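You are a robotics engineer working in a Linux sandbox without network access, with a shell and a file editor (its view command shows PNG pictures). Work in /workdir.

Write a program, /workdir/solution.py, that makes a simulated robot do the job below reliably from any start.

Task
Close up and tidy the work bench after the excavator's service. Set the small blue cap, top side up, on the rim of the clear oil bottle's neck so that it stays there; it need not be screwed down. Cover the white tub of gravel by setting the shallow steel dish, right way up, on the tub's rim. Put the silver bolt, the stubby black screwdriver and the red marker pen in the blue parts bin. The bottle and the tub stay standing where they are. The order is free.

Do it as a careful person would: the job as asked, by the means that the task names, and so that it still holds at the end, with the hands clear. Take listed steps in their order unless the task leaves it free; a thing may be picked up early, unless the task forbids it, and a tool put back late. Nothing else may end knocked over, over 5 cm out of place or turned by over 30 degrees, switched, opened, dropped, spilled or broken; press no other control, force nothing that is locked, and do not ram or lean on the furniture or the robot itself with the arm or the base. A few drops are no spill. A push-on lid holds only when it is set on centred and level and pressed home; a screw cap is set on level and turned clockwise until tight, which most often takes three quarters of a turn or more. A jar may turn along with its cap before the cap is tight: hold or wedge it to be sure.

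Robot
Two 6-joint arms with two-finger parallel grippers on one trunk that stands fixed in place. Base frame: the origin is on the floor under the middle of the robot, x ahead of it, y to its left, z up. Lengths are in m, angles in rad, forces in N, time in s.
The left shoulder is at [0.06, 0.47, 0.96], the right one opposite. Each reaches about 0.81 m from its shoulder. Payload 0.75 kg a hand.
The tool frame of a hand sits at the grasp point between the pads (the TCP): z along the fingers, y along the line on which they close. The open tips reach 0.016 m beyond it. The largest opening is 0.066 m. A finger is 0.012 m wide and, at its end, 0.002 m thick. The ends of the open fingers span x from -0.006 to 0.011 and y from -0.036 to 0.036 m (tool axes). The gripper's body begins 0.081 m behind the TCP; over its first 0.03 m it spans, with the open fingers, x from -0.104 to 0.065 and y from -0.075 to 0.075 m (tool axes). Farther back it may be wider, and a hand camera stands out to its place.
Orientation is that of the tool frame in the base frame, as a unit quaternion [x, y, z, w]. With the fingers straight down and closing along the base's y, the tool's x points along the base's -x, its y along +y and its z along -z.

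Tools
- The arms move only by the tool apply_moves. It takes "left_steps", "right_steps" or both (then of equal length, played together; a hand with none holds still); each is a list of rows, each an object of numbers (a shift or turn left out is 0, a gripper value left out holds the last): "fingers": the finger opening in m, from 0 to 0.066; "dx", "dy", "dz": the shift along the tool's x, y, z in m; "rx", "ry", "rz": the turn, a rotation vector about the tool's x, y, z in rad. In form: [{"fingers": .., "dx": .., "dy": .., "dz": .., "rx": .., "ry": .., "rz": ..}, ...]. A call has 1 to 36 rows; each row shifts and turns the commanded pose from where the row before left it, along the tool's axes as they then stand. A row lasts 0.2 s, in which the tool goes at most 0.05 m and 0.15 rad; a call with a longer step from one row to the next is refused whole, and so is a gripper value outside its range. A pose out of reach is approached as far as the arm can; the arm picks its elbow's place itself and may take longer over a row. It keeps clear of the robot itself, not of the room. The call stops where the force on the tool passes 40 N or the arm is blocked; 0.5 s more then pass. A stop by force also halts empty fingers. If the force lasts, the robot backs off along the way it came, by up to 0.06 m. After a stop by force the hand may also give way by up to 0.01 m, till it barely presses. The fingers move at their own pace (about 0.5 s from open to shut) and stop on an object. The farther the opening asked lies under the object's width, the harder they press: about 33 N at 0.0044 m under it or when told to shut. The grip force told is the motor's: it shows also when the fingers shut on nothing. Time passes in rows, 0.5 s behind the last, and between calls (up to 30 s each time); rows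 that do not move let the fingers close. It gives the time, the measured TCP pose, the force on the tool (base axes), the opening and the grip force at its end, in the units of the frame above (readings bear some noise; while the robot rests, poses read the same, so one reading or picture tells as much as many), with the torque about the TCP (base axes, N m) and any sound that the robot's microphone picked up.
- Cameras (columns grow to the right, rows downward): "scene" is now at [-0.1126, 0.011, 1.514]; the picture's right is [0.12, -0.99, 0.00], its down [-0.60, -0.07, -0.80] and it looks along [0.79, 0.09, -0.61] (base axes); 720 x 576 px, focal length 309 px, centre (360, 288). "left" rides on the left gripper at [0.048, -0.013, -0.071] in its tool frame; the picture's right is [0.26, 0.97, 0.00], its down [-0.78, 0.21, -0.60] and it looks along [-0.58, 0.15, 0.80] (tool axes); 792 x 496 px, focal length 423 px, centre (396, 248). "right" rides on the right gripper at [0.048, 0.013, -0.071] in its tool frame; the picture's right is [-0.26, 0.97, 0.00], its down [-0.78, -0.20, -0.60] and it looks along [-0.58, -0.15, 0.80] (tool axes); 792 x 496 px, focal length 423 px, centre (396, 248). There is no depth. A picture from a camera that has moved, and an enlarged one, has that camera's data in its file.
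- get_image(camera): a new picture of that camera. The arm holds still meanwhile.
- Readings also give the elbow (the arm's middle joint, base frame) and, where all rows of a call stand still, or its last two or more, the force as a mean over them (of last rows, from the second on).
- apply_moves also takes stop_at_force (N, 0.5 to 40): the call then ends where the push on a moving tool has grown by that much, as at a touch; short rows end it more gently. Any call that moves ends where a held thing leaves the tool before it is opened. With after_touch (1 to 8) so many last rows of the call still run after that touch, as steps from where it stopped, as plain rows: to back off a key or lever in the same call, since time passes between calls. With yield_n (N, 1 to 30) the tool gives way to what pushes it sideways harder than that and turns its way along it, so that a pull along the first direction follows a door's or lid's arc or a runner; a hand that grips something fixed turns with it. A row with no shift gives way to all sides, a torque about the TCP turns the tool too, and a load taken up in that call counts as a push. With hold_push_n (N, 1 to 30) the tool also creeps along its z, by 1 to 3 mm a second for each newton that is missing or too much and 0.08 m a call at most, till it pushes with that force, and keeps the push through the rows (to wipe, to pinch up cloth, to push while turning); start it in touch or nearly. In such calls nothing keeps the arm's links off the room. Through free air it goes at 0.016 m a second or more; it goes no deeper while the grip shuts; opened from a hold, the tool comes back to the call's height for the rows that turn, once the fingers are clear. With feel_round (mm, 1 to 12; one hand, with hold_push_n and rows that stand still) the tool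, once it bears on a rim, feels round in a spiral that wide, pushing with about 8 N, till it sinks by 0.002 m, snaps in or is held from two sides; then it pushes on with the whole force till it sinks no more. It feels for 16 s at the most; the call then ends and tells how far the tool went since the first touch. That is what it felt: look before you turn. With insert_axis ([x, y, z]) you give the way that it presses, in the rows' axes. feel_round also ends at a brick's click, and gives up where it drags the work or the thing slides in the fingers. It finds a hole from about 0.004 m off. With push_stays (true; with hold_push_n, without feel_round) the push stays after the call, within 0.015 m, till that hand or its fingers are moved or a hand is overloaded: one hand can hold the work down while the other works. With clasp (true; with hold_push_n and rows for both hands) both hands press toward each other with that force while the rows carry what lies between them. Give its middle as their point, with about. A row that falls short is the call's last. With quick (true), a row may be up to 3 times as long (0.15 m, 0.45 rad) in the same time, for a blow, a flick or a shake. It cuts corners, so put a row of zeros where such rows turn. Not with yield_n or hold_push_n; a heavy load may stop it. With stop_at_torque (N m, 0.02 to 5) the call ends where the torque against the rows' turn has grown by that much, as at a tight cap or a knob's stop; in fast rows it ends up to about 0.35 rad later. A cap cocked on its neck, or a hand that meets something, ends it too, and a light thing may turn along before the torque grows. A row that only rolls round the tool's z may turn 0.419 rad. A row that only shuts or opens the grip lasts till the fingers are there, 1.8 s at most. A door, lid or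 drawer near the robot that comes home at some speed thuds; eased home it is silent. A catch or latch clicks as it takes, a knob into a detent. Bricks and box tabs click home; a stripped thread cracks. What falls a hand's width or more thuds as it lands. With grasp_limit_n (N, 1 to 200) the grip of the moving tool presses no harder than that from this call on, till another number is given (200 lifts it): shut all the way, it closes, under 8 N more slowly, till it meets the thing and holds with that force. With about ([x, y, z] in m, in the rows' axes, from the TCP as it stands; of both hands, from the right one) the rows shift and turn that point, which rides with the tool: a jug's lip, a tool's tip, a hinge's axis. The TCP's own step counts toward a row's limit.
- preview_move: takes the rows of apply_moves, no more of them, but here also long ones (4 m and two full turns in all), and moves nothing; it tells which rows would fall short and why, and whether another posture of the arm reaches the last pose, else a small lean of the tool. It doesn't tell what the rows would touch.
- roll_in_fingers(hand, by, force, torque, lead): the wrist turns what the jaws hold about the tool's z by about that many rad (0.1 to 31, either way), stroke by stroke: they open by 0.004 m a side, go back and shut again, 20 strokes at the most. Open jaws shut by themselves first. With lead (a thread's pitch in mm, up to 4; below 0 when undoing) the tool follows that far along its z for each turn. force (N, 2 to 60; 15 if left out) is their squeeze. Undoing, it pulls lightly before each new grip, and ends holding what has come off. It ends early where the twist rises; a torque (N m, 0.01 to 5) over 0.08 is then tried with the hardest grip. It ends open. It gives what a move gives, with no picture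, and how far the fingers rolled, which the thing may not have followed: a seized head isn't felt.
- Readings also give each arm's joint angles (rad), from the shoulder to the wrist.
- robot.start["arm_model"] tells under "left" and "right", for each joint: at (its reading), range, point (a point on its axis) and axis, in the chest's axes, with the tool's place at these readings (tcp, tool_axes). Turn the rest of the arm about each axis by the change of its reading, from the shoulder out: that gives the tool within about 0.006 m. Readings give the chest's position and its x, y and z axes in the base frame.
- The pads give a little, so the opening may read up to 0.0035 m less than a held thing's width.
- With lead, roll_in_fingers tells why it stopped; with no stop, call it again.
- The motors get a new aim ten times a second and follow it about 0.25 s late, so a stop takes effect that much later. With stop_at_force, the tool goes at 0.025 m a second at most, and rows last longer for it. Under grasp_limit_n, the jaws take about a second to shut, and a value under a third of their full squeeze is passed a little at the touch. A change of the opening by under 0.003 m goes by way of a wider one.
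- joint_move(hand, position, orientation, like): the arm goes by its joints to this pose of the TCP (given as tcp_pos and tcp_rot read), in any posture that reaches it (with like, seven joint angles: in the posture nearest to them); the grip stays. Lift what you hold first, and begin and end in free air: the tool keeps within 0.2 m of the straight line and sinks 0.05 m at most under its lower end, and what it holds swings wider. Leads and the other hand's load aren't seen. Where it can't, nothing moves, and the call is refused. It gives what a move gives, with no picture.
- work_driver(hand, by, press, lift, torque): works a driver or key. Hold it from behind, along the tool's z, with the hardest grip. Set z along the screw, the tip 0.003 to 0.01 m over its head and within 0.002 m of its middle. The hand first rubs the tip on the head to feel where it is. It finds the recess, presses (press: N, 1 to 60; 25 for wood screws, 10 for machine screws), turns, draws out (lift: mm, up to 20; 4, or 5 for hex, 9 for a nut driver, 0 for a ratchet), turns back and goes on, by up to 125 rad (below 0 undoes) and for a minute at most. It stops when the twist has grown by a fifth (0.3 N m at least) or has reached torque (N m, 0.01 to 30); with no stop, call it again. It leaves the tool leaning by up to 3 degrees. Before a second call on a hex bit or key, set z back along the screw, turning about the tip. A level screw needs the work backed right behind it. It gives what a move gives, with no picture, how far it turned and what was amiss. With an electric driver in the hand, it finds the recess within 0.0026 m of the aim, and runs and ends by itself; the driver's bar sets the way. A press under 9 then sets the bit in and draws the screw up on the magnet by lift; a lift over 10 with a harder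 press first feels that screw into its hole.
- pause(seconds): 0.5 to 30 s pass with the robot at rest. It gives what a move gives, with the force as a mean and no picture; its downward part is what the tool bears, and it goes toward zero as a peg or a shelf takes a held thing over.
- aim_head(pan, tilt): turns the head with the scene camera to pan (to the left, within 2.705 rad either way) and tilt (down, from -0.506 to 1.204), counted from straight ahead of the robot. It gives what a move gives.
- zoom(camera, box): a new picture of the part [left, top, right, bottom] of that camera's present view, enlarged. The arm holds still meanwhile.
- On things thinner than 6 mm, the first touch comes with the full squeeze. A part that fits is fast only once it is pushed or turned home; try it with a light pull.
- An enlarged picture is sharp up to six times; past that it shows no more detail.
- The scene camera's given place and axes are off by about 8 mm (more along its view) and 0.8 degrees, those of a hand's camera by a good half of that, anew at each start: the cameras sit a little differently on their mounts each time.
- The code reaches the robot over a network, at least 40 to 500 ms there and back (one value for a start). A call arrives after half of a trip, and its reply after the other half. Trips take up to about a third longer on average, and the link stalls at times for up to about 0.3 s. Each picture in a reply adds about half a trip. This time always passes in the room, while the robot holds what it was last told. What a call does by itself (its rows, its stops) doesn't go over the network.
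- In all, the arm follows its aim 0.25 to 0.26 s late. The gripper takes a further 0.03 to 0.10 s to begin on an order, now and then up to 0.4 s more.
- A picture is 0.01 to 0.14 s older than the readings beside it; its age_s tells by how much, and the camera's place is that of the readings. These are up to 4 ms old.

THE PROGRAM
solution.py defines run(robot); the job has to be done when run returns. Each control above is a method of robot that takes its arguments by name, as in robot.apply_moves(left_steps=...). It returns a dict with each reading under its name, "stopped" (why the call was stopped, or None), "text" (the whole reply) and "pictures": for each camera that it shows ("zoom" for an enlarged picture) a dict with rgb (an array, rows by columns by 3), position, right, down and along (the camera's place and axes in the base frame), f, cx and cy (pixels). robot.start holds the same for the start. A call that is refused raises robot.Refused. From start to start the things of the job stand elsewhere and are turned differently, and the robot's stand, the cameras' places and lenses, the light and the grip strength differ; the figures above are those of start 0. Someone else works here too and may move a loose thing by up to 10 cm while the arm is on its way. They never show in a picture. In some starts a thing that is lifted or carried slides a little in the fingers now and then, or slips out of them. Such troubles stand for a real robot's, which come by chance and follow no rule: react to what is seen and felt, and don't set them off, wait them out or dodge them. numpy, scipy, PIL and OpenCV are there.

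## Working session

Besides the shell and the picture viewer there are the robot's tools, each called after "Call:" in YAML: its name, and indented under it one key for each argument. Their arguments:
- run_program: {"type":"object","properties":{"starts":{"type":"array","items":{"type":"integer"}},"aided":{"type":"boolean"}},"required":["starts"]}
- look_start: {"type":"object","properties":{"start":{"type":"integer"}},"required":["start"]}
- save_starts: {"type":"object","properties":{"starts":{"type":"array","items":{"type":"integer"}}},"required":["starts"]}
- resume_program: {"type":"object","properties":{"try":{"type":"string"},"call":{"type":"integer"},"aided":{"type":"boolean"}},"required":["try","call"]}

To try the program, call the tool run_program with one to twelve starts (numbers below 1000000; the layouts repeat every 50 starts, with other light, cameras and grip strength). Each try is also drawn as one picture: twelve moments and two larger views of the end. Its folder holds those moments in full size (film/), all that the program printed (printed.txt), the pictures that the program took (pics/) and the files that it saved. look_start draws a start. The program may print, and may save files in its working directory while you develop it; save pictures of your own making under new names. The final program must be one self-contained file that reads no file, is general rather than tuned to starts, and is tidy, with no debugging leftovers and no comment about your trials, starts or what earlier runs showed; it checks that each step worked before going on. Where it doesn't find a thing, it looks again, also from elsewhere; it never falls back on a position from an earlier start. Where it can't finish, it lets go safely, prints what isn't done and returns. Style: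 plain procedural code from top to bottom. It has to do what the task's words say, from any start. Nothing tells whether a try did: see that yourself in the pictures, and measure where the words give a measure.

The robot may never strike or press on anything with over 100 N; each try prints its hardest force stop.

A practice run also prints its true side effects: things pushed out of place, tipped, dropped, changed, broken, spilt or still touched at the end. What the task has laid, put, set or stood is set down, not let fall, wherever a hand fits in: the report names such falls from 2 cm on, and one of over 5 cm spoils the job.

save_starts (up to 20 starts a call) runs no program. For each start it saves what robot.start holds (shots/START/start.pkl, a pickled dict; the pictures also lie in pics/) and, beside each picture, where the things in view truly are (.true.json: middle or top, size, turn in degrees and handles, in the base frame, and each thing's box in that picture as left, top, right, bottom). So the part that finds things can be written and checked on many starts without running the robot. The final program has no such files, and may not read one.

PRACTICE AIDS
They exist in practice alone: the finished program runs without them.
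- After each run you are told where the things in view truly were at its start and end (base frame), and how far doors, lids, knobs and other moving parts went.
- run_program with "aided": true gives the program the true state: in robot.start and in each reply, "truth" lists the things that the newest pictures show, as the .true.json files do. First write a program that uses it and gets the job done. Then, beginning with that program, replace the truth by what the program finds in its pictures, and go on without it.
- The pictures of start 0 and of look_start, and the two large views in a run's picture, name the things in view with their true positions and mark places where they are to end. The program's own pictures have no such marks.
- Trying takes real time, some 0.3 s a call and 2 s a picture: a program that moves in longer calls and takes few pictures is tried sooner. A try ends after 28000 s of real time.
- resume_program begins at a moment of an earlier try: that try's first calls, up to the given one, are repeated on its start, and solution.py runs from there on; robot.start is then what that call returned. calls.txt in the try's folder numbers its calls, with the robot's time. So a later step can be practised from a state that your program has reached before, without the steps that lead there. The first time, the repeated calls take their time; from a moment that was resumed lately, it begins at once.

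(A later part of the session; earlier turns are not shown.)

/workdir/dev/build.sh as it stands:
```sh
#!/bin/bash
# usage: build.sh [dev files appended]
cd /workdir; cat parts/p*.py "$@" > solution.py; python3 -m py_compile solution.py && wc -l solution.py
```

```bash
cd /workdir; cat parts/p6_job.py
```

```text
# ---------------------------------------------------------------- looking around

# Where the left hand looks at the bench from above: its place, lean and roll. The right hand mirrors it.
SWEEP = (([0.33, 0.42, 1.17], 0, 0), ([0.5, 0.4, 1.17], 0.3, 1.5), ([0.5, 0.1, 1.17], 0.6, -1.0),
         ([0.42, 0.2, 1.17], 0.2, 2.6), ([0.42, 0.25, 1.17], 0.2, -1.4))
UPPER_ARM_BOX = block((-0.04, 0.1, 2), (-0.04, 0.04, 2), (0, 0.34, 2))
FOREARM_BOX = block((-0.04, 0.33, 2), (-0.045, 0.045, 2), (-0.04, 0.04, 2))


def travel(S, hand, q):
    for posture, pace in zip((*plan_way(S, hand, q), q), (0.5, 1.0, 0.5)):
        move_to(S, hand, posture, pace)


def park(S):
    """Bring both arms out of the way; one that meets something tries again from higher up."""
    for hand in HANDS:
        home = joints_for(hand, frame([0.3, SHOULDER[hand][1], 1.19], pointing(0, 0, 0)))
        if miss(S, hand, home) > 0.02:
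            try:
                travel(S, hand, home)
            except Trouble:
                lift(S, hand, LIFT)
                travel(S, hand, home)


def tie_in(S, shot, reach):
    tie = tie_to_map(S, shot, reach)
    if tie:
        S.ties.append(tie)
        refit_calibration(S)


def look(S, hand):
    """A view from a hand's camera, which also betters the calibration."""
    shot = hand_shot(S, hand)
    tie_in(S, shot, 15)
    return sight(S, shot)


def glance(S, name):
    """The scene camera's view of a thing's surroundings, without what the arms and their load cover."""
    middle = project(true_camera(S, S.scene), S.things[name][:3, 3] + size_of(name)[2] / 2 * UP)
    left, top = np.clip(middle / 4 + [-90, 72], 0, [540, 432])
    shot = scene_shot(S, [int(left)], [int(top)])
    for hand in HANDS:
        upper, fore, _, tool = link_frames(hand, true_joints(S, hand))
        fingers = np.concatenate([finger_points(FINGER, side, finger_gap(S, hand)) for side in (-1, 1)])
        for points in (carry(upper, UPPER_ARM_BOX), carry(fore, FOREARM_BOX), carry(tool, GRIPPER), carry(tool, fingers),
                       carry(tool, np.r_[S.load, [PAD]])):
            shot.seen &= ~outline_mask(true_camera(S, shot), points, shot.seen.shape, 8)
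    return sight(S, shot)


def sweep(S, hand):
    """Shots of a hand's half of the bench from above."""
    side, shots = np.sign(SHOULDER[hand][1]), []
    set_fingers(S, hand, OPEN)
    for place, lean, roll in SWEEP:
        place = np.multiply(place, [1, side, 1])
        move_to(S, hand, joints_for(hand, frame(place, pointing(bearing(hand, place), lean, roll * side))), 1.0)
        shots.append(hand_shot(S, hand))
    park(S)
    return shots


def calibrate(S):
    """Fit the cameras and the arms' joints to one another by the bench's mottling; gives the hands' views."""
    park(S)
    S.reply = S.robot.aim_head(pan=0.0, tilt=0.77)
    S.scene, shots = scene_shot(S), []
    draw_map(S)
    for hand in HANDS:
        own = sweep(S, hand)
        for shot in own:
            tie_in(S, shot, 60)
        S.fingertips.append(fingertip_pixels(S, own))
        shots += own
    draw_map(S)
    S.ties = [tie for tie in (tie_to_map(S, shot, 6) for shot in shots) if tie]
    refit_calibration(S)
    return [sight(S, shot) for shot in shots]


def survey(S, views=()):
    """With the arms out of the way, see in the scene camera's picture where everything is now."""
    park(S)
    S.scene, S.surveyed = scene_shot(S), S.reply["time"]
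    draw_map(S)
    view = sight(S, S.scene)
    for name in LARGE + RODS + ("cap",):
        if name in S.things and support(S, name) != "bin":
            fit = expect(S, view, name)
            if fit.there and support(S, name) == "bench":
                note(S, view, name, fit.pose)
            elif fit.gone and not find_on_bench(S, [view], name) and support(S, name) == "bench":
                del S.things[name]
        elif name not in S.things and name != S.held and not find_on_bench(S, [view], name):
            find_on_bench(S, views, name)


def inspect(S, goal, hand=None):
    """Look from close by at what lies in or on a goal; a hand that is not there yet goes there and back."""
    place = S.things[goal][:3, 3] + (SEAT_Z[goal] - BENCH_Z + 0.15) * UP
    arm = hand or min(HANDS, key=lambda arm: length(place - SHOULDER[arm]))
    like = true_joints(S, arm) if hand else solve_joints(arm, frame(place, pointing(bearing(arm, place), 0.4, 0)))
    posture = plan_look(S, arm, goal, np.clip(like, JOINT_LOW, JOINT_HIGH))
    travel(S, arm, posture)
    set_fingers(S, arm, OPEN)
    view = look(S, arm)
    if goal == "bin":
        track(S, view, goal)
        find_in_bin(S, view)
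    else:
        find_on_rim(S, view, next(name for name in GOALS if GOALS[name] == goal))
    park(S)


def seek(S, name):
    """Look from elsewhere for a thing that the scene camera does not show."""
    if GOALS.get(name) in S.things:
        inspect(S, GOALS[name])
    if name not in S.things:
        find_on_bench(S, [sight(S, shot) for hand in HANDS for shot in sweep(S, hand)], name)
    if name not in S.things:
        raise Trouble(f"the {name} is nowhere to be seen")


# ---------------------------------------------------------------- moving a thing

def check_grip(S, plan):
    if finger_gap(S, plan.hand) < EMPTY:
        raise Trouble(f"the {plan.name} has slipped out of the fingers")


def check_unmoved(S, view, name, tolerance):
    fit = expect(S, view, name)
    if fit.gone or fit.there and displacement(name, fit.pose, S.things[name]) > tolerance:
        raise Trouble(f"the {name} has moved")


def pick_up(S, plan):
    hand, name = plan.hand, plan.name
    set_fingers(S, hand, GRIPS[name].opening)
    for _ in range(3):
        former = S.things[name]
        space = free_space(S.things, ("bench", name, support(S, name)))
        if not grip_cost(space, hand, name, (former @ plan.grip)[None])[0] < BLOCKED:
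            raise Trouble(f"the {name} needs another grip")
        travel(S, hand, before_grip(hand, former @ plan.grip))
        if not track(S, look(S, hand), name):
            del S.things[name]
            raise Trouble(f"the {name} is not where it was")
        if displacement(name, S.things[name], former) < 0.006:
            break
    tool = S.things[name] @ plan.grip
    hover(S, hand, tool, PAD)
    check_unmoved(S, sight(S, hand_shot(S, hand)), name, 0.008)
    if lower(S, hand, tool[2, 3], 0.005) > 0.005:
        raise Trouble(f"the fingers do not get down round the {name}")
    set_fingers(S, hand, 0)
    if not GRIPS[name].width[0] < finger_gap(S, hand) < GRIPS[name].width[1]:
        raise Trouble(f"the {name} is not between the fingers")
    S.sources[name], plan.hold = S.things.pop(name), shifted(plan.hold, (true_tool(S, hand) - tool)[2, 3] * UP)
    S.held, S.load = name, carry(np.linalg.inv(plan.hold), surface_points(name))
    lift(S, hand, LIFT)
    check_load(S, plan)


def check_load(S, plan):
    """Make sure that a thing is still held; what has to go on a rim is also measured in the fingers."""
    check_grip(S, plan)
    if plan.name not in RODS:
        see_load(S, sight(S, hand_shot(S, plan.hand)), plan)


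def centre_cap(S, plan):
    """Steer the hovering cap over the neck, with both in one picture; gives the tool's height at the rim."""
    hand = plan.hand
    for _ in range(4):
        view = sight(S, hand_shot(S, hand))
        cap, seen = see_load(S, view, plan)
        neck = standing(*S.things["bottle"][:2, 3], 0, SEAT_Z["bottle"] + SINK)
        fit = fit_pose(screened(view, {"cap": cap}), "neck", neck, 0.005 * np.eye(3, 6))
        if not seen or fit.share < 0.15 or fit.score < SEEN_FROM["neck"]:
            raise Trouble("the cap and the neck are not both in sight")
        before = true_tool(S, hand)
        target = shifted(before, fit.pose[:3, 3] - cap[:3, 3])
        if before[2, 3] < target[2, 3] + 0.001:
            follow(S, hand, at_height(hand, true_joints(S, hand), target[2, 3] + 0.012), 0.4)
        lower(S, hand, target[2, 3] + 0.004, SLACK)
        take_aim(S, hand, target, np.linalg.inv(plan.hold)[:3, 3], 0.0004)
        if length((true_tool(S, hand) - before)[:3, 3]) < 0.001:
            break
    return target[2, 3]


def put_down(S, plan):
    hand, name, goal = plan.hand, plan.name, plan.goal
    if goal not in (*S.things, "bench"):
        raise Trouble(f"the {goal} is out of sight")
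    plan_placing(S, plan)
    travel(S, hand, arc(hand, plan.target @ plan.hold, BIN_HEIGHT + 0.015 if goal == "bin" else LIFT + SINK)[0])
    check_load(S, plan)
    tool, middle = plan.target @ plan.hold, np.linalg.inv(plan.hold)[:3, 3]
    if goal == "bin":
        check_unmoved(S, glance(S, goal), goal, 0.008)
        descend(S, hand, tool, 0.05, middle)
    if goal != "bench":
        check_unmoved(S, glance(S, goal), goal, 0.008)
    if goal in ("bin", "bench"):
        hover(S, hand, tool, middle)
        seated = lower(S, hand, tool[2, 3] - 0.001, 0.005) + fall_height(name, goal, plan.target) < MOST_FALL
    else:
        hover(S, hand, shifted(tool, SINK * UP), middle)
        if name == "cap":
            seated = any(lower(S, hand, centre_cap(S, plan) - 0.006, 0.004) < 0.0025 for _ in range(3))
        else:
            seated = 0.002 < lower(S, hand, tool[2, 3] - 0.014, 0.006) < 0.02
    if not seated:
        raise Trouble(f"the {name} does not come to rest where it should")
    check_grip(S, plan)
    let_go(S, plan)
    S.things[name] = plan.target


def let_go(S, plan):
    set_fingers(S, plan.hand, GRIPS[plan.name].opening)
    S.held, S.load = None, NO_LOAD
    lift(S, plan.hand, LIFT)


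def deliver(S, plan):
    """Put a held thing at its goal; if that does not work, on a free spot of the bench."""
    for goal in [plan.goal] * 3 + ["bench"] * 2:
        if goal != plan.goal:
            plan.goal, plan.then = goal, None
        try:
            return put_down(S, plan)
        except Trouble as trouble:
            check_grip(S, plan)
            print(f"Trying again: {trouble}.")
            lift(S, plan.hand, 0.025)
            survey(S)
            check_load(S, plan)
    raise Trouble(f"there is no place for the {plan.name}")


def give_up(S, plan):
    """Empty the hand; what it still holds is set back where it was taken from."""
    try:
        if S.held and finger_gap(S, plan.hand) > EMPTY:
            tool = S.sources[plan.name] @ plan.grip
            travel(S, plan.hand, arc(plan.hand, tool, LIFT)[0])
            lower(S, plan.hand, tool[2, 3], SLACK)
    finally:
        let_go(S, plan)


def transfer(S, plan):
    try:
        pick_up(S, plan)
        deliver(S, plan)
    except Trouble as trouble:
        print(f"Starting over: {trouble}.")
        return give_up(S, plan)
    if plan.goal == "bench":
        S.detours[plan.name] += 1
    else:
        inspect(S, plan.goal, plan.hand)


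def bring(S, name, limit):
    """Get a thing to its goal, unless that is harder than a limit."""
    for _ in range(4):
        if S.reply["time"] > S.surveyed:
            survey(S)
        for needed in (GOALS[name], name):
            if needed not in S.things:
                seek(S, needed)
        if is_done(S, name):
            return
        S.sources[name] = S.things[name]
        plan = choose_transfer(S, name)
        if plan.cost > limit:
            raise Trouble(f"the {name} is hard to get at")
        transfer(S, plan)


# ---------------------------------------------------------------- the job

def run(robot):
    S = SimpleNamespace(robot=robot, reply=robot.start, lag={hand: np.zeros(6) for hand in HANDS}, held=None, load=NO_LOAD,
                        calibration=np.zeros(len(CALIBRATION_SPREAD)), ties=[], fingertips=[],
                        things={}, sources={}, detours=dict.fromkeys(GOALS, 0))
    try:
        survey(S, calibrate(S))
        for limit, name in itertools.product((BLOCKED / 2, BLOCKED, BLOCKED), GOALS):
            try:
                bring(S, name, limit)
            except Trouble as trouble:
                print(f"Left for later: {trouble}.")
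        park(S)
    except Trouble as trouble:
        print(f"Stopped: {trouble}.")
    undone = [f"the {name} is not at the {goal}" for name, goal in GOALS.items() if not is_done(S, name)]
    print("Not done: " + "; ".join(undone) + "." if undone else "All done.")
```

```bash
cd /workdir; cat parts/p3_shape.py parts/p4_find.py
```

```text
# ---------------------------------------------------------------- the things and their shapes
# A thing's pose has its origin under its middle, z up and x along its length.

GOALS = {"marker": "bin", "screwdriver": "bin", "bolt": "bin", "dish": "tub", "cap": "bottle"}
RODS = ("marker", "screwdriver", "bolt")
AXIS_HEIGHT = {"marker": 0.009, "screwdriver": 0.0165, "bolt": 0.0065}
# Turned shapes as rings: place along the axis and radius.
RINGS = {
    "cap": [(0, 0.017), (0.016, 0.017)],
    "bottle": [(0, 0.034), (0.125, 0.034), (0.165, 0.018), (0.188, 0.015)],
    "neck": [(-0.017, 0.017), (0, 0.015)],
    "dish": [(0, 0.06), (0.02, 0.067), (0.042, 0.075)],
    "tub": [(0, 0.05), (0.085, 0.058)],
    "marker": [(x, 0.009) for x in np.linspace(-0.0675, 0.0675, 8)],
    "screwdriver": [(-0.0475, 0.012), (-0.035, 0.0165), (-0.015, 0.0165), (0.005, 0.013), (0.025, 0.003), (0.0475, 0.003)],
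    "bolt": [(-0.029, 0.009), (-0.022, 0.009), (-0.005, 0.005), (0.012, 0.005), (0.029, 0.005)]}
BIN_HALF, BIN_INSIDE, BIN_HEIGHT, BIN_LIP = np.array([0.1175, 0.075]), np.array([0.106, 0.069]), 0.125, 0.068
# How high a thing's foot rests in each goal, and by how much the dish and the cap sink past their rims.
SEAT_Z = {"bench": BENCH_Z, "bin": BENCH_Z + 0.004, "tub": BENCH_Z + 0.075, "bottle": BENCH_Z + 0.179}
SINK = 0.009
# What the arms keep clear of, as prisms: x, y, half length, half width, rounding and height.
PRISMS = {
    "cap": [(0, 0, 0, 0, 0.017, 0.016)],
    "bottle": [(0, 0, 0, 0, 0.04, 0.15), (0, 0, 0, 0, 0.026, 0.19)],
    "dish": [(0, 0, 0, 0, 0.075, 0.042)],
    "tub": [(0, 0, 0, 0, 0.06, 0.086)],
    "marker": [(0, 0, 0.059, 0, 0.009, 0.018)],
    "screwdriver": [(-0.021, 0, 0.01, 0, 0.0165, 0.033), (0.025, 0, 0.02, 0, 0.003, 0.02)],
    "bolt": [(0, 0, 0.021, 0, 0.008, 0.016)],
    "bin": [(0, 0.073, 0.1175, 0.002, 0, BIN_HEIGHT), (0, -0.073, 0.1175, 0.002, 0, BIN_HEIGHT),
            (-0.112, 0, 0.0055, 0.075, 0, BIN_HEIGHT), (0.113, 0, 0.0045, 0.075, 0, BIN_LIP)]}


def standing(x, y, yaw=0.0, z=BENCH_Z):
    x, y, yaw, z = np.broadcast_arrays(x, y, yaw, z)
    return frame(np.stack([x, y, z], -1), turn(2, yaw))


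def ring(name, count, place, radius, squareness=0.0, lift=0.0):
    """Points on a circle round a thing's axis."""
    angles = np.linspace(0, 2 * np.pi, count, endpoint=False)
    points = heading(angles) * radius * (1 + squareness * np.sin(2 * angles[:, None]) ** 2) + [0, 0, place]
    return points[:, [2, 0, 1]] + [0, 0, AXIS_HEIGHT[name] + lift] if name in RODS else points


def surface_points(name):
    if name == "bin":
        return np.stack(grid(BIN_HALF[0] * np.array([-1, 1]), BIN_HALF[1] * np.array([-1, 1]), [0, BIN_HEIGHT]), -1)
    return np.concatenate([ring(name, 8 if name in RODS else 24, *size) for size in RINGS[name]])


def beside(prism, pose, points):
    """Level distance of points from the side of a thing's prism."""
    local = (points - pose[:2, 3]) @ turn(2, np.arctan2(pose[1, 0], pose[0, 0]))[:2, :2]
    return length(excess(np.abs(local - prism[:2]) - prism[2:4])) - prism[4]


def random_tries(low, high, count):
    return np.random.default_rng(0).uniform(low, high, (count, len(low)))


def search(cost, tries, low, high, chains=64, rounds=5, stride=0.12):
    """The cheapest numbers in a box: the best of some tries, bettered by ever finer random steps."""
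    random, span, brood = np.random.default_rng(0), np.subtract(high, low), 6
    if len(tries) == 0:
        return np.array(low, float), np.inf
    costs = np.nan_to_num(cost(tries), nan=np.inf, posinf=np.inf)
    while chains > 1:
        best = np.argsort(costs)[:chains]
        tries, costs = tries[best], costs[best]
        for _ in range(rounds):
            shape = (len(tries), brood, len(span))
            steps = random.normal(size=shape) * (random.random(shape) < 0.6) * random.uniform(0.1, 1, shape[:2] + (1,))
            fresh = np.clip(tries[:, None] + steps * stride * span, low, high)
            fresh_costs = np.nan_to_num(cost(fresh.reshape(-1, len(span))), nan=np.inf, posinf=np.inf).reshape(shape[:2])
            pick = np.arange(len(tries)), fresh_costs.argmin(1)
            better = fresh_costs[pick] < costs
            tries[better], costs[better] = fresh[pick][better], fresh_costs[pick][better]
        chains, brood, stride = chains // 2, 2 * brood, 0.65 * stride
    return tries[costs.argmin()], costs.min()


# ---------------------------------------------------------------- finding things in pictures

# A paint tells how the tones change toward the inside of an outline, and whether the other way counts too.
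PAINTS = {"blue": (0, 1, 0, 0), "hole": (0, -1, 0, 0), "red": (0, -0.5, -0.5, 0), "amber": (0, -2, 0, 0),
          "dark": (-1, -2, 0, 0), "bright": (1, 0, 0, 0), "pale": (0.7, -3, 0, 0), "line": (1, 0, 0, 1)}


def turned(name, paint, *rings):
    """A convex part of a thing, spanned by rings round its axis."""
    return SimpleNamespace(paint=paint, solid=len(rings) > 1, points=np.concatenate([ring(name, 48, *r) for r in rings]))


def slab(paint, *levels):
    """A convex part of a thing, spanned by rectangles: height, x from and to, y from and to."""
    points = np.array([(x, y, level[0]) for level in levels for x in level[1:3] for y in level[3:]])
    return SimpleNamespace(paint=paint, solid=len(levels) > 1, points=points)


PARTS = {
    "cap": [turned("cap", "blue", (0, 0.0167), (0.0155, 0.0167), (0.016, 0.0161)),
            turned("cap", "line", (0.0151, 0.0162))],
    "bottle": [turned("bottle", "amber", (0, 0.0287), (0.004, 0.0337), (0.1304, 0.0337), (0.1643, 0.0155)),
               turned("bottle", "blue", (0.1706, 0.0169), (0.1721, 0.0169)), turned("bottle", "hole", (0.172, 0.0136))],
    "neck": [turned("neck", "blue", (-0.0174, 0.0169), (-0.0159, 0.0169)), turned("neck", "hole", (-0.016, 0.0136))],
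    "dish": [turned("dish", "line", (0.0413, 0.0749)), turned("dish", "line", (0.012, 0.0639)),
             turned("dish", None, (0, 0.055), (0.012, 0.065), (0.0413, 0.0749))],
    "tub": [turned("tub", "pale", (0, 0.0501), (0.0856, 0.0579)), turned("tub", "line", (0.0856, 0.0577))],
    "marker": [turned("marker", "bright", (-0.0586, 0.0084), (0.0193, 0.0084)),
               turned("marker", "red", (0.0217, 0.0091), (0.0675, 0.0085)),
               turned("marker", "red", (-0.0664, 0.0083), (-0.0586, 0.0084))],
    "screwdriver": [turned("screwdriver", "dark", (-0.0482, 0.004), (-0.0435, 0.015, 0.07), (-0.0394, 0.0172, 0.07),
                           (-0.019, 0.0165, 0.07), (-0.005, 0.012, 0.1)),
                    turned("screwdriver", "dark", (-0.007, 0.012, 0.1), (0.001, 0.0133, 0.1), (0.003, 0.011)),
                    turned("screwdriver", "bright", (0.004, 0.002), (0.033, 0.002)),
                    turned("screwdriver", "dark", (0.033, 0.0028), (0.043, 0.0027), (0.048, 0.001))],
    "bolt": [turned("bolt", "bright", (-0.024, 0.0042, 0, 0.0014), (0.0261, 0.0035)),
             slab("bright", (0.0169, -0.029, -0.0228, -0.005, 0.005)),
             turned("bolt", None, (-0.029, 0.009, 0, 0.002), (-0.0228, 0.009, 0, 0.002))],
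    "bin": [slab("blue", (0, -0.112, 0.114, -0.071, 0.071), (0.0655, -0.112, 0.118, -0.071, 0.071)),
            slab("blue", (0, -0.112, -0.11, -0.071, 0.071), (0.124, -0.114, -0.112, -0.074, 0.074)),
            slab("blue", (0, -0.112, 0.114, 0.062, 0.071), (0.124, -0.114, 0.117, 0.066, 0.074)),
            slab("blue", (0, -0.112, 0.114, -0.071, -0.062), (0.124, -0.114, 0.117, -0.074, -0.066))]}
# The step of the search for each thing, and the score from which it counts as seen.
STEP = {"cap": 0.004, "bottle": 0.005, "neck": 0.004, "dish": 0.005, "tub": 0.005, "marker": 0.006,
        "screwdriver": 0.006, "bolt": 0.004, "bin": 0.012}
SEEN_FROM = {"cap": 0.6, "bottle": 0.55, "neck": 0.7, "dish": 0.53, "tub": 0.55, "marker": 0.7,
             "screwdriver": 0.6, "bolt": 0.56, "bin": 0.66}
CLEAR_EDGE, CHANCE_SCORE = 0.06, 0.35


def size_of(name):
    return np.ptp(surface_points(name), axis=0)


def outline(name, eye, count):
    """Some points, outward normals and paints along the outlines that a thing shows to an eye, in its own axes."""
    look, spacing = unit(-eye), np.pi * size_of(name)[:2].mean() / count
    across = unit(np.cross(look, [0.6, 0.8, 0] if abs(look[2]) > 0.5 else UP))
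    shown = []
    for part in PARTS[name]:
        rays = part.points - eye
        flat = rays @ np.c_[across, np.cross(look, across)] * length(eye) / np.maximum(rays @ look, 0.005)[:, None]
        order = cv2.convexHull(flat.astype(np.float32), returnPoints=False)[:, 0]
        order = np.r_[order, order[0]]
        run = np.r_[0, np.cumsum(length(np.diff(flat[order], axis=0)))]
        marks = np.arange(min(spacing, run[-1]) / 2, run[-1], spacing)
        sides = unit(np.cross(rays[order[1:]], rays[order[:-1]]))
        points = np.stack([np.interp(marks, run, values) for values in part.points[order].T], -1)
        shown.append(SimpleNamespace(paint=part.paint, solid=part.solid, sides=sides, distance=length(rays.mean(0)),
                                     points=points, normals=sides[np.searchsorted(run, marks) - 1]))
    samples = []
    for a in (part for part in shown if part.paint):
        keep = np.ones(len(a.points), bool)
        for b in shown:
            if a is not b and a.solid and b.solid and (b.distance < a.distance or b.paint == a.paint):
                keep &= ((a.points - eye) @ b.sides.T).max(1) > -0.0003
        samples.append((a.points[keep], a.normals[keep], np.repeat(a.paint, keep.sum())))
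    return [np.concatenate(values) for values in zip(*samples)]


def sight(S, shot):
    """A shot made ready for the search: its tones and the tone of the bare bench."""
    view = SimpleNamespace(hand=shot.hand, camera=true_camera(S, shot), tone=tones(blur(shot.rgb, 0.6)), seen=shot.seen, bench=None)
    bench = tones_at(screened(view, {}), cell_points(S.map, 8 * np.argwhere(S.map.bare[::8, ::8])[:, ::-1]))
    bench = bench[np.isfinite(bench[:, 0])]
    view.bench = np.median(bench, 0) if len(bench) > 20 else None
    return view


def screened(view, things):
    """A view with NaN for what the fingers and these things cover."""
    seen = view.seen.copy()
    for name, pose in things.items():
        for part in PARTS[name]:
            seen &= ~outline_mask(view.camera, carry(pose, part.points), seen.shape, 2)
    return SimpleNamespace(**{**vars(view), "seen": seen, "tone": np.where(seen[..., None], view.tone, np.nan)})


def tones_at(view, points):
    pixels = project(view.camera, points).astype(np.float32).reshape(-1, 2)
    padded = np.resize(pixels, (len(pixels) // 1000 + 1, 1000, 2))
    found = cv2.remap(view.tone, padded, None, cv2.INTER_LINEAR, borderValue=(np.nan,) * 3)
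    return found.reshape(-1, 3)[:len(pixels)].reshape(points.shape)


def eye_of(view, poses):
    return carry(np.linalg.inv(poses), view.camera.pose[None, :3, 3])[..., 0, :]


def edge_maps(tone, paint, spread=2):
    """For each of twelve directions, how clear an edge of a paint faces that way within some pixels."""
    down, right = (np.nan_to_num(-2.5 * slope) for slope in np.gradient(blur(tone @ np.float32(paint[:3]), 0.6)))
    size = np.hypot(down, right) + 1e-6
    clearness = size / (0.5 * size + 0.5 * cv2.dilate(size, np.ones((4 * spread + 1,) * 2)) + CLEAR_EDGE)
    maps = np.full((12, tone.shape[0] + 2, tone.shape[1] + 2), np.nan, np.float32)
    for layer, (x, y, _) in zip(maps, np.float32(heading(np.arange(12) * np.pi / 6))):
        facing = (x * right + y * down) / size
        facing = np.square(np.square(facing if paint[3] else excess(facing)))
        layer[1:-1, 1:-1] = blur(cv2.dilate(clearness * facing, np.ones((2 * spread - 1,) * 2)), 0.5 * spread) + 0 * tone[..., 0]
    return maps


def likely_places(view, name, places, count):
    """The places at which something of a thing's main colour stands out most from what is round it."""
    levels = places[:, None] + np.array([[0.5], [0.8]]) * size_of(name)[2] * UP
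    around = levels[:, :1] + 0.9 * size_of(name)[1] * heading(np.arange(12) * np.pi / 6)
    inside, outside = (tones_at(view, points) @ np.float32(PAINTS[PARTS[name][0].paint][:3]) for points in (levels, around))
    stands_out = np.median(np.nan_to_num(np.fmax(*inside.T)[:, None] - outside, nan=0.1), 1)
    return places[np.argsort(-stands_out)[:count]]


def rough_poses(view, name, places, count):
    """The few poses, with the thing lying at one of some places, that agree best with a picture."""
    step, size = STEP[name], size_of(name)
    places = places[np.isfinite(tones_at(view, places[:, None] + np.array([[0], [size[2]]]) * UP)).any((1, 2))]
    if len(places) == 0:
        return []
    yaws = np.arange(0, 2 * np.pi, 3 * step / size[0]) if name in RODS + ("bin",) else np.zeros(1)
    if len(yaws) > 1:
        places = likely_places(view, name, places, 60000 // len(yaws))
    poses = standing(*places[:, :2].T[..., None], yaws, places[:, 2:]).reshape(-1, 4, 4)
    poses = poses @ standing(-PARTS[name][0].points[:, 0].mean(), 0, 0, 0)
    eyes, scores = eye_of(view, poses), np.zeros(len(poses))
    scale = min(1, 3.5 * np.median(length(eyes)) / (step * view.camera.f))
    tone = cv2.resize(view.tone, None, fx=scale, fy=scale, interpolation=cv2.INTER_AREA)
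    kinds = sorted({part.paint for part in PARTS[name] if part.paint})
    maps = np.array([edge_maps(tone, PAINTS[kind]) for kind in kinds])
    groups = np.round(3 * unit(eyes)) @ [1, 8, 64]
    for group in np.unique(groups):
        points, normals, paints = outline(name, eyes[groups == group].mean(0), 36)
        on, off = (scale * project(view.camera, carry(poses[groups == group], p)) for p in (points, points + 0.001 * normals))
        facing = np.round(np.arctan2(*np.moveaxis(off - on, -1, 0)[::-1]) * 6 / np.pi).astype(int) % 12
        columns, rows = np.moveaxis(np.clip(on + 1 + scale / 2, 0, np.array(maps.shape[:1:-1]) - 1).astype(int), -1, 0)
        scores[groups == group] = np.nan_to_num(maps[np.searchsorted(kinds, paints), facing, rows, columns], nan=0.2).mean(1)
    best, marks = [], carry(poses, np.array([[0, 0, 0], [size[0] / 4, 0, 0]]))
    while len(best) < count and scores.max() > 0:
        best.append(poses[scores.argmax()])
        scores[length(marks - marks[scores.argmax()]).max(1) < 2.5 * step] = 0
    return best


def moved(pose, twists):
    """A pose shifted and turned in its own axes."""
    return pose @ frame(twists[..., :3], rotation(twists[..., 3:]))


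def edge_profiles(view, name, pose, reach):
    """The outline of a thing, and how clear an edge of the right kind is at each distance from it."""
    eye = eye_of(view, pose)
    points, normals, paints = outline(name, eye, 100)
    paints = np.float32([PAINTS[paint] for paint in paints])
    width = max(STEP[name] / 7, 0.9 * length(eye) / view.camera.f)
    offsets = np.arange(-int(3 * reach / width), int(3 * reach / width) + 1) * width / 3
    values = (tones_at(view, carry(pose, points + offsets[:, None, None] * normals)) * paints[:, :3]).sum(-1)
    change = -gaussian_filter1d(values, 3, axis=0, order=1, truncate=2.5) * 3 * np.sqrt(2 * np.pi)
    strength = excess(change) + paints[:, 3] * excess(-change)
    return points, normals, offsets, strength / (0.5 * strength + 0.5 * np.fmax.reduce(strength) + CLEAR_EDGE)


def fit_pose(view, name, pose, freedom):
    """The pose near a guess whose outline lies best on a picture's edges, with its score and the share in sight.

    The rows of freedom are the largest shifts and turns tried, in the thing's axes."""
    for span in (1.0, 0.4):
        points, normals, offsets, profiles = edge_profiles(view, name, pose, np.abs(freedom[:, :3]).max() + 2 * STEP[name])
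        effects = freedom @ np.c_[normals, np.cross(points, normals)].T
        filled, seen = np.nan_to_num(profiles), np.isfinite(profiles[len(offsets) // 2])

        def cost(numbers):
            place = np.clip((numbers @ effects - offsets[0]) / (offsets[1] - offsets[0]), 0, len(offsets) - 1.001)
            below, samples = place.astype(int), np.arange(len(points))
            values = filled[below, samples] * (1 - place % 1) + filled[below + 1, samples] * (place % 1)
            return 0.004 * (numbers ** 2).sum(1) - values @ seen / max(seen.sum(), 10)

        high = np.full(len(freedom), span)
        numbers = search(cost, np.r_[random_tries(-high, high, 600), [0 * high]], -high, high, 8, 3)[0]
        best = minimize(lambda tried: cost(tried[None])[0], numbers, method="SLSQP", options={"eps": 0.002, "ftol": 1e-6})
        pose, total = moved(pose, best.x @ freedom), best.fun
    around = tones_at(view, carry(pose, points + (0.001 + 2 * STEP[name]) * normals)[seen])
    return SimpleNamespace(pose=pose, score=-total, share=seen.mean(), merit=seen.mean() * (-total - CHANCE_SCORE),
                           on_bench=bench_share(view, around))


def bench_share(view, tone):
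    """The share of some tones that are the bench's, in light or shade."""
    tone = tone[np.isfinite(tone[:, 0])]
    if view.bench is None or len(tone) == 0:
        return 1.0
    return np.mean((np.abs(tone - view.bench) < [0.65, 0.16, 0.08]).all(1))


def bench_freedom(name):
    """How a thing that lies on the bench may be off a rough pose; the screwdriver may tip forward."""
    step = 1.5 * STEP[name]
    freedom = np.diag([step, step, 0, 0, 0.12, 2 * step / size_of(name)[0]])
    freedom[4, [0, 2]] = -0.002, -0.002
    return freedom[[0, 1] + [5] * (name in RODS + ("bin",)) + [4] * (name == "screwdriver")]


def turn_bin_round(view, pose, former):
    """The bin's pose with its x toward the end whose wall has the label and the gap, which are not blue."""
    ends = sorted([pose, pose @ standing(0, 0, np.pi, 0)], key=lambda end: -end[:3, 0] @ former[:3, 0])
    wall = block((0.114, 0.114, 1), (-0.055, 0.055, 12), (0.03, 0.115, 12))
    blues = np.array([tones_at(view, carry(end, wall))[:, 1] for end in ends])
    others = np.sum(blues[:, np.isfinite(blues).all(0)] < 0.17 + (0.17 if view.bench is None else view.bench[1]), 1)
    return ends[int(others[1] > others[0] + 3)]
```

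```bash
cd /workdir; cat parts/p4_track.py; cat dev/dbg.py dev/trace.py dev/plan_all.py dev/sub.py
```

```text
# ---------------------------------------------------------------- keeping track of the things
# S.things holds the poses of the things that are known and not in a hand.

LARGE = ("bin", "tub", "bottle", "dish")
EXPECTED = 0.07
# The middle of the pads, and how far a gripped thing may be shifted and turned about it.
PAD, LOOSENESS = np.array([0.003, 0.0, 0.01]), np.array([0.008, 0.002, 0.006, 0.06, 0.2, 0.1])


def others(S, *names):
    return {other: pose for other, pose in S.things.items() if other not in names}


def support(S, name):
    """The goal of a thing if the thing lies in or on it, else the bench."""
    goal = GOALS.get(name)
    if name not in S.things or goal not in S.things:
        return "bench"
    place = (np.linalg.inv(S.things[goal]) @ S.things[name])[:3, 3]
    if goal == "bin":
        return goal if (np.abs(place[:2]) < BIN_HALF).all() else "bench"
    return goal if length(place[:2]) < 0.04 and place[2] > 0.04 else "bench"


def is_done(S, name):
    """Whether a thing lies in the bin, or level and centred in its rim."""
    goal = support(S, name)
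    if goal in ("bench", "bin"):
        return goal == "bin"
    pose = S.things[name]
    off, height = length((pose - S.things[goal])[:2, 3]), pose[2, 3] - SEAT_Z[goal]
    return off < (0.005 if name == "cap" else 0.012) and height < 0.006 and pose[2, 2] > np.cos(0.16)


def note(S, view, name, pose):
    """Record where a thing was seen; what lies in the bin goes along with it."""
    former = S.things.get(name, pose)
    if name == "bin":
        pose = turn_bin_round(view, pose, former)
        for rod in [rod for rod in RODS if support(S, rod) == name]:
            S.things[rod] = pose @ np.linalg.inv(former) @ S.things[rod]
    S.things[name] = pose


def displacement(name, pose, other):
    """How far a thing's middle, or one of its ends, lies from where it does in another pose."""
    ends = np.array([[-0.5, 0, 0], [0.5, 0, 0]]) * size_of(name) * (name in RODS + ("bin",))
    return length(carry(pose, ends) - carry(other, ends)).max()


def expect(S, view, name, freedom=None):
    """Fit a thing where it is known to be; tells whether it is there, and whether it is surely gone."""
    def distance(pose):
        return length(pose[:2, 3] - view.camera.pose[:2, 3])

    nearer = {other: pose for other, pose in others(S, name, support(S, name)).items()
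              if distance(pose) < distance(S.things[name]) and support(S, other) != "bin" or support(S, other) == name}
    fit = fit_pose(screened(view, nearer), name, S.things[name], bench_freedom(name) if freedom is None else freedom)
    fit.there = fit.share > 0.3 and fit.score > SEEN_FROM[name] - EXPECTED
    fit.gone = fit.share > 0.3 and not fit.there
    return fit


def track(S, view, name, freedom=None):
    """Better a thing's pose from a view; False if it is not seen there."""
    fit = expect(S, view, name, freedom)
    if fit.there:
        note(S, view, name, fit.pose)
    return fit.there


def find(S, views, name, places, good, within=None):
    """Search views for a thing at some places, and record the best of the good fits."""
    found = []
    for view in views:
        clear = screened(view, {} if name in LARGE else others(S, name, within))
        near = places[length(places - view.camera.pose[:3, 3]) < (0.5 if view.hand else np.inf)]
        fits = [fit_pose(clear, name, guess, bench_freedom(name)) for guess in rough_poses(clear, name, near, 6)]
        found += [(fit, clear) for fit in fits if good(fit)]
    if found:
        fit, clear = max(found, key=lambda pair: pair[0].merit)
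        note(S, clear, name, fit.pose)
    return bool(found)


def find_on_bench(S, views, name):
    """Search the front part of the bench, where the arms reach, for a thing."""
    places = np.stack(grid(np.arange(0.2, 0.85, STEP[name]), np.arange(-0.75, 0.65, STEP[name]), [BENCH_Z]), -1)
    depth = 0.45 if name in LARGE else 0.4
    places = places[map_value(S.map.bench, places) & ~map_value(S.map.bench, places - [depth, 0, 0])]
    return find(S, views, name, places,
                lambda fit: fit.share > 0.65 and fit.score > SEEN_FROM[name] and (name in LARGE or fit.on_bench > 0.65))


def find_in_bin(S, view):
    """Search the bin's floor for the small parts; those that were not seen there are forgotten."""
    expected = {rod: S.things.pop(rod) for rod in RODS if support(S, rod) == "bin"}
    for rod in RODS:
        if rod not in S.things:
            floor = np.stack(grid(*(np.arange(-half, half, STEP[rod]) for half in BIN_INSIDE), [SEAT_Z["bin"] - BENCH_Z]), -1)
            least = SEEN_FROM[rod] - EXPECTED * (rod in expected)
            find(S, [view], rod, carry(S.things["bin"], floor), lambda fit: fit.share > 0.3 and fit.score > least, "bin")


def find_on_rim(S, view, name):
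    """Look for the dish or the cap on its rim, level or cocked."""
    goal, clear = GOALS[name], screened(view, {})
    seat = standing(*S.things[goal][:2, 3], 0, SEAT_Z[goal])
    tilts = np.r_[[[0, 0, 0]], heading(np.arange(6) * np.pi / 3) * 0.006 / size_of(name)[0] * 2]
    freedom = np.diag([0.008, 0.008, 0.006, 0.15, 0.15, 0])[:5]
    fits = [fit_pose(clear, name, shifted(seat, 0.005 * tilt.any() * UP) @ frame([0, 0, 0], rotation(tilt)), freedom) for tilt in tilts]
    fit = max(fits, key=lambda fit: fit.merit)
    if fit.share > 0.3 and fit.score > SEEN_FROM[name]:
        note(S, view, name, fit.pose)
    else:
        S.things.pop(name, None)


def see_load(S, view, plan):
    """Measure how a thing sits in the fingers; gives its pose, and whether it was made out."""
    name, tool = plan.name, view.camera.pose @ np.linalg.inv(mount_of(plan.hand, S.calibration))
    clear = view if name == "cap" else screened(view, {})

    def fitted(hold, scale):
        axes, pad = hold[:3, :3].T, carry(hold, PAD[None])[0]
        slides = np.r_[np.c_[axes, 0 * axes], np.c_[np.cross(pad, axes), axes]]
        return fit_pose(clear, name, tool @ np.linalg.inv(hold), slides * scale * LOOSENESS[:, None])

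    fit = fitted(plan.hold, 1)
    if fit.score < SEEN_FROM[name] + EXPECTED:
        slips = [frame(PAD + [slide, 0, 0], turn(1, pivot)) @ frame(-PAD, np.eye(3))
                 for slide, pivot in zip(*grid([-0.008, 0, 0.008], [-0.6, -0.3, 0, 0.3, 0.6]))]
        fit = max([fitted(plan.hold @ slip, 1) for slip in slips], key=lambda other: other.score * (other.share > 0.2))
    fit = fitted(np.linalg.inv(fit.pose) @ tool, 0.5)
    if fit.share > 0.2 and fit.score > SEEN_FROM[name]:
        plan.hold = np.linalg.inv(fit.pose) @ tool
        S.load = carry(np.linalg.inv(plan.hold), surface_points(name))
    return tool @ np.linalg.inv(plan.hold), fit.share > 0.2 and fit.score > SEEN_FROM[name]


import pickle, time
class Logged:
    def __init__(s,robot):
        s._r=robot; s.start=robot.start; s.Refused=robot.Refused; s.log=[('start',{},robot.start)]; s.truth={}; s.n=0; s.pic=2
        for t in robot.start.get('truth') or []: s.truth[t['name']]=t
    def __getattr__(s,name):
        def f(**kw):
            r=getattr(s._r,name)(**kw); s.n+=1
            for t in r.get('truth') or []: s.truth[t['name']]=dict(t,call=s.n)
            s.log.append((name,kw,r))
            if r.get('stopped') or 'out of reach' in r['text']: print('   !! call',s.n,r.get('stopped'),[l for l in r['text'].split('\n') if 'reach' in l])
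            return r
        return f
    def save(s):
        out=[]
        for name,kw,r in s.log:
            e={k:v for k,v in r.items() if k!='pictures'}
            e['pictures']={c:dict(p,rgb=cv2.imencode('.jpg',p['rgb'],[cv2.IMWRITE_JPEG_QUALITY,97,cv2.IMWRITE_JPEG_SAMPLING_FACTOR,cv2.IMWRITE_JPEG_SAMPLING_FACTOR_444])[1]) for c,p in r.get('pictures',{}).items()}
            out.append((name,kw,e))
        pickle.dump(out,open('log.pkl','wb'))
np.set_printoptions(suppress=True,linewidth=200,precision=4)
TN={'lid':'cap','bottle of hydraulic oil':'bottle','steel parts dish':'dish','tub of model gravel':'tub','marker pen':'marker','parts bin':'bin','stubby screwdriver':'screwdriver','bolt':'bolt'}
import sys as _sys
_G=SimpleNamespace(robot=None,S=None)
def _t(name):
    t=_G.robot.truth.get([k for k,v in TN.items() if v==name][0]) if name in TN.values() else None
    return t
def _tr(name):
    t=_t(name)
    return '' if not t else 'T[%s %.3f %.3f %.3f yaw %d tilt %d @%d]'%(name,*t['centre'],t['yaw'],t['tilt'],t.get('call',0))
def _err(name,pose):
    t=_t(name)
    if not t: return 'at %s'%pose[:3,3].round(3)
    c=carry(pose,np.array([[0,0,AXIS_HEIGHT.get(name) or size_of(name)[2]/2]]))[0]
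    a=(np.degrees(np.arctan2(pose[1,0],pose[0,0]))-t['yaw']+(90 if name=='bin' else 0)+180)%360-180 if name in RODS+('bin',) else 0
    return 'err %s yaw %.0f tilt %.0f/%d'%(((c-t['centre'])*1000).round(1),a,np.degrees(np.arccos(np.clip(pose[2,2],-1,1))),t['tilt'])
def _p(*a): print('  %4d'%_G.robot.n,*a)
def _wrap(fn,after=None,before=None):
    f=globals()[fn]
    def g(*a,**k):
        if before: before(*a,**k)
        r=f(*a,**k)
        if after: after(r,*a,**k)
        return r
    globals()[fn]=g
def _caller():
    f=_sys._getframe(2); names=[]
    while f and len(names)<3:
        if f.f_code.co_name not in('g','<lambda>','look','_caller','<listcomp>'): names.append(f.f_code.co_name)
        f=f.f_back
    return '<'.join(names[:2])
def _tag(r,S,hand):
    _G.robot.log[-1][1]['tag']=_caller(); _G.robot.log[-1][1]['state']=pickle.dumps(dict(things=S.things,calibration=S.calibration,load=S.load))
def _tag2(r,S,name):
    _G.robot.log[-1][1]['tag']='glance '+name; _G.robot.log[-1][1]['seen']=cv2.imencode('.png',r.seen.astype('u1'))[1]
_wrap('glance',_tag2)
def _held(r,S,plan):
    _p('held',plan.name,_err(plan.name,true_tool(S,plan.hand)@np.linalg.inv(plan.hold)),'gap',finger_gap(S,plan.hand))
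_wrap('check_load',lambda r,S,plan:plan.name in RODS and _held(r,S,plan))
def _keep(S,*a,**k):
    _G.S=S; _G.robot.states[_G.robot.n]=pickle.dumps({k:v for k,v in vars(S).items() if k not in('robot','map','scene','ties','fingertips','reply')})
_wrap('hand_shot',_tag)
_wrap('expect',lambda r,S,view,name,*a:(view.hand or view.seen.shape[1]<1000 or not r.there or r.score<SEEN_FROM[name]) and _p('expect',name,view.hand,'sc %.2f sh %.2f'%(r.score,r.share),'there' if r.there else 'GONE' if r.gone else 'hidden',_err(name,r.pose)))
_f0=find
def find(S,views,name,places,good,*a):
    fits=[]
    def g2(fit): fits.append(fit); return good(fit)
    r=_f0(S,views,name,places,g2,*a); fits.sort(key=lambda f:-f.merit)
    _p('find',name,len(views),views[0].hand if views else '',_err(name,S.things[name]) if r else 'NOT FOUND '+_tr(name),' | '.join('%.2f/%.2f/%.1f%s'%(f.score,f.share,f.on_bench,'*'*int(good(f))) for f in fits[:3]))
    return r
_wrap('find_on_rim',lambda r,S,view,name:_p('on rim',name,_err(name,S.things[name]) if name in S.things else 'NOT FOUND',is_done(S,name),_tr(name),_tr(GOALS[name])))
_fp=fit_pose
def fit_pose(view,name,pose,freedom):
    r=_fp(view,name,pose,freedom); _G.fit=r
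    if name=='neck': _p('neck sc %.2f sh %.2f'%(r.score,r.share),((r.pose-pose)[:3,3]*1000).round(1))
    return r
_wrap('see_load',lambda r,S,view,plan:_p('load',plan.name,r[1],'sc %.2f sh %.2f'%(_G.fit.score,_G.fit.share),_err(plan.name,r[0]),'gap',finger_gap(S,plan.hand),(np.linalg.inv(plan.hold)[:3,3]*1000).round(1)))
_wrap('lower',lambda r,S,hand,h,*a:_p('lower left %.1f'%(r*1000),_tr(_G.name),_tr(GOALS[_G.name]) if S.load.size else ''))
def _aim(r,S,hand,target,point,*a):
    e=(carry(tool_at(hand,at_height(hand,true_joints(S,hand),target[2,3])),point[None])-carry(target,point[None]))[0,:2]
    _p('aim',(e*1000).round(1),'above %.1f'%(1000*(true_tool(S,hand)-target)[2,3]))
_wrap('take_aim',_aim)
def _plan(r,S,name):
    _G.name=name; print('PLAN',_G.robot.n,name,r.hand,r.goal,'%.1f'%r.cost,r.numbers.round(2),_tr(name))
_wrap('choose_transfer',_plan)
_wrap('plan_placing',lambda r,S,plan:plan.goal in('bin','bench') and _p('placing',plan.numbers[5:11].round(3),'fall %.0f'%(1000*fall_height(plan.name,plan.goal,plan.target))))
_wrap('let_go',lambda r,S,plan:_p('let go',_tr(plan.name),_tr(GOALS[plan.name])))
_wrap('check_grip',None,lambda S,plan:GRIPS[plan.name].width[0]<finger_gap(S,plan.hand)<GRIPS[plan.name].width[1] or _p('gap',finger_gap(S,plan.hand),_tr(plan.name)))
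_wrap('move_to',lambda r,S,hand,q,*a:miss(S,hand,q)>0.012 and _p('miss %.0f'%(1000*miss(S,hand,q))))
_wrap('survey',lambda r,S,*a:(_keep(S),_p('survey',[n for n in GOALS if is_done(S,n)],'missing',[n for n in TN.values() if n not in S.things],'cpu %.0f'%time.process_time(),'t',S.reply['time'])))
_run=run
def run(robot):
    _G.robot=Logged(robot); _G.robot.states={}
    try: _run(_G.robot)
    finally:
        _G.robot.save(); pickle.dump(_G.robot.states,open('states.pkl','wb'))
        if _G.S: pickle.dump(_G.S.calibration,open('cal.pkl','wb'))
exec(open('/workdir/dev/lib.py').read())
import time
def clearance(S,plan,T,gap):
    """smallest distance of gripper points from the bin's walls"""
    pts=np.r_[GRIPPER,CAMERA_BODY+MOUNT[plan.hand][:3,3],np.concatenate([finger_points(FINGER_EDGES,s,gap) for s in(-1,1)]),carry(np.linalg.inv(plan.hold),surface_points(plan.name))]
    p=carry(T,pts); B=S.things['bin']
    return min(np.hypot(excess(beside(pr,B,p[:,:2])),excess(p[:,2]-B[2,3]-pr[5])).min() for pr in PRISMS['bin'])
names=sys.argv[2].split(',') if len(sys.argv)>2 else list(GOALS)
for n in eval(sys.argv[1]):
    things=layout(n)
    if len(things)<8: print(n,'missing',set(TN.values())-set(things)); 
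    S=SimpleNamespace(things=things,detours=dict.fromkeys(GOALS,0),sources=dict(things))
    cam=camera_of(pickle.load(open(f'/workdir/shots/{n}/start.pkl','rb'))['pictures']['scene'])
    X=cell_points(SimpleNamespace(corner=MAP_CORNER),np.stack(np.meshgrid(np.arange(MAP_SHAPE[1]),np.arange(MAP_SHAPE[0])),-1))
    bench=(X[...,0]>min(T[0,3] for T in things.values())-0.03)&(np.abs(X[...,1])<0.6)
    S.map=SimpleNamespace(camera=cam,bare=bench,bench=bench)
    B=things['bin']; out='%2d bin %.2f %.2f %4d r %.2f|'%(n,B[0,3],B[1,3],np.degrees(yaw_of(B)),length(B[:2,3]-SHOULDER['left'][:2]))
    for name in names:
        if name not in things or GOALS[name] not in things: continue
        p=choose_transfer(S,name); first=p
        if p.goal=='bench' and p.cost<1e3:
            S.things[name]=p.target; S.detours[name]+=1; p=choose_transfer(S,name)
        q0=joints_for(first.hand,S.sources[name]@first.grip); q1=joints_for(p.hand,p.target@p.hold)
        out+=' %s%s %s%4.1f e%.2f/%.2f'%(name[:2],'*' if first is not p else ' ',p.hand[0],min(p.cost,99),q0[2],q1[2])
        if name in RODS: out+=' f%2.0f c%2.0f|'%(1000*fall_height(name,'bin',p.target),1000*clearance(S,p,p.target@p.hold,GRIPS[name].opening))
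        S.things[name]=p.target
    print(out,flush=True)
def sub(p,a,b):
    p='/workdir/'+p; s=open(p).read(); assert a in s,(p,a); open(p,'w').write(s.replace(a,b))
def cut(p,a,b,new):
    p='/workdir/'+p; s=open(p).read(); i=s.index(a); j=s.index(b,i) if b else len(s); open(p,'w').write(s[:i]+new+s[j:])
```

```bash
cd /workdir; dev/build.sh dev/dbg.py dev/trace.py
```

```text
1719 solution.py
```

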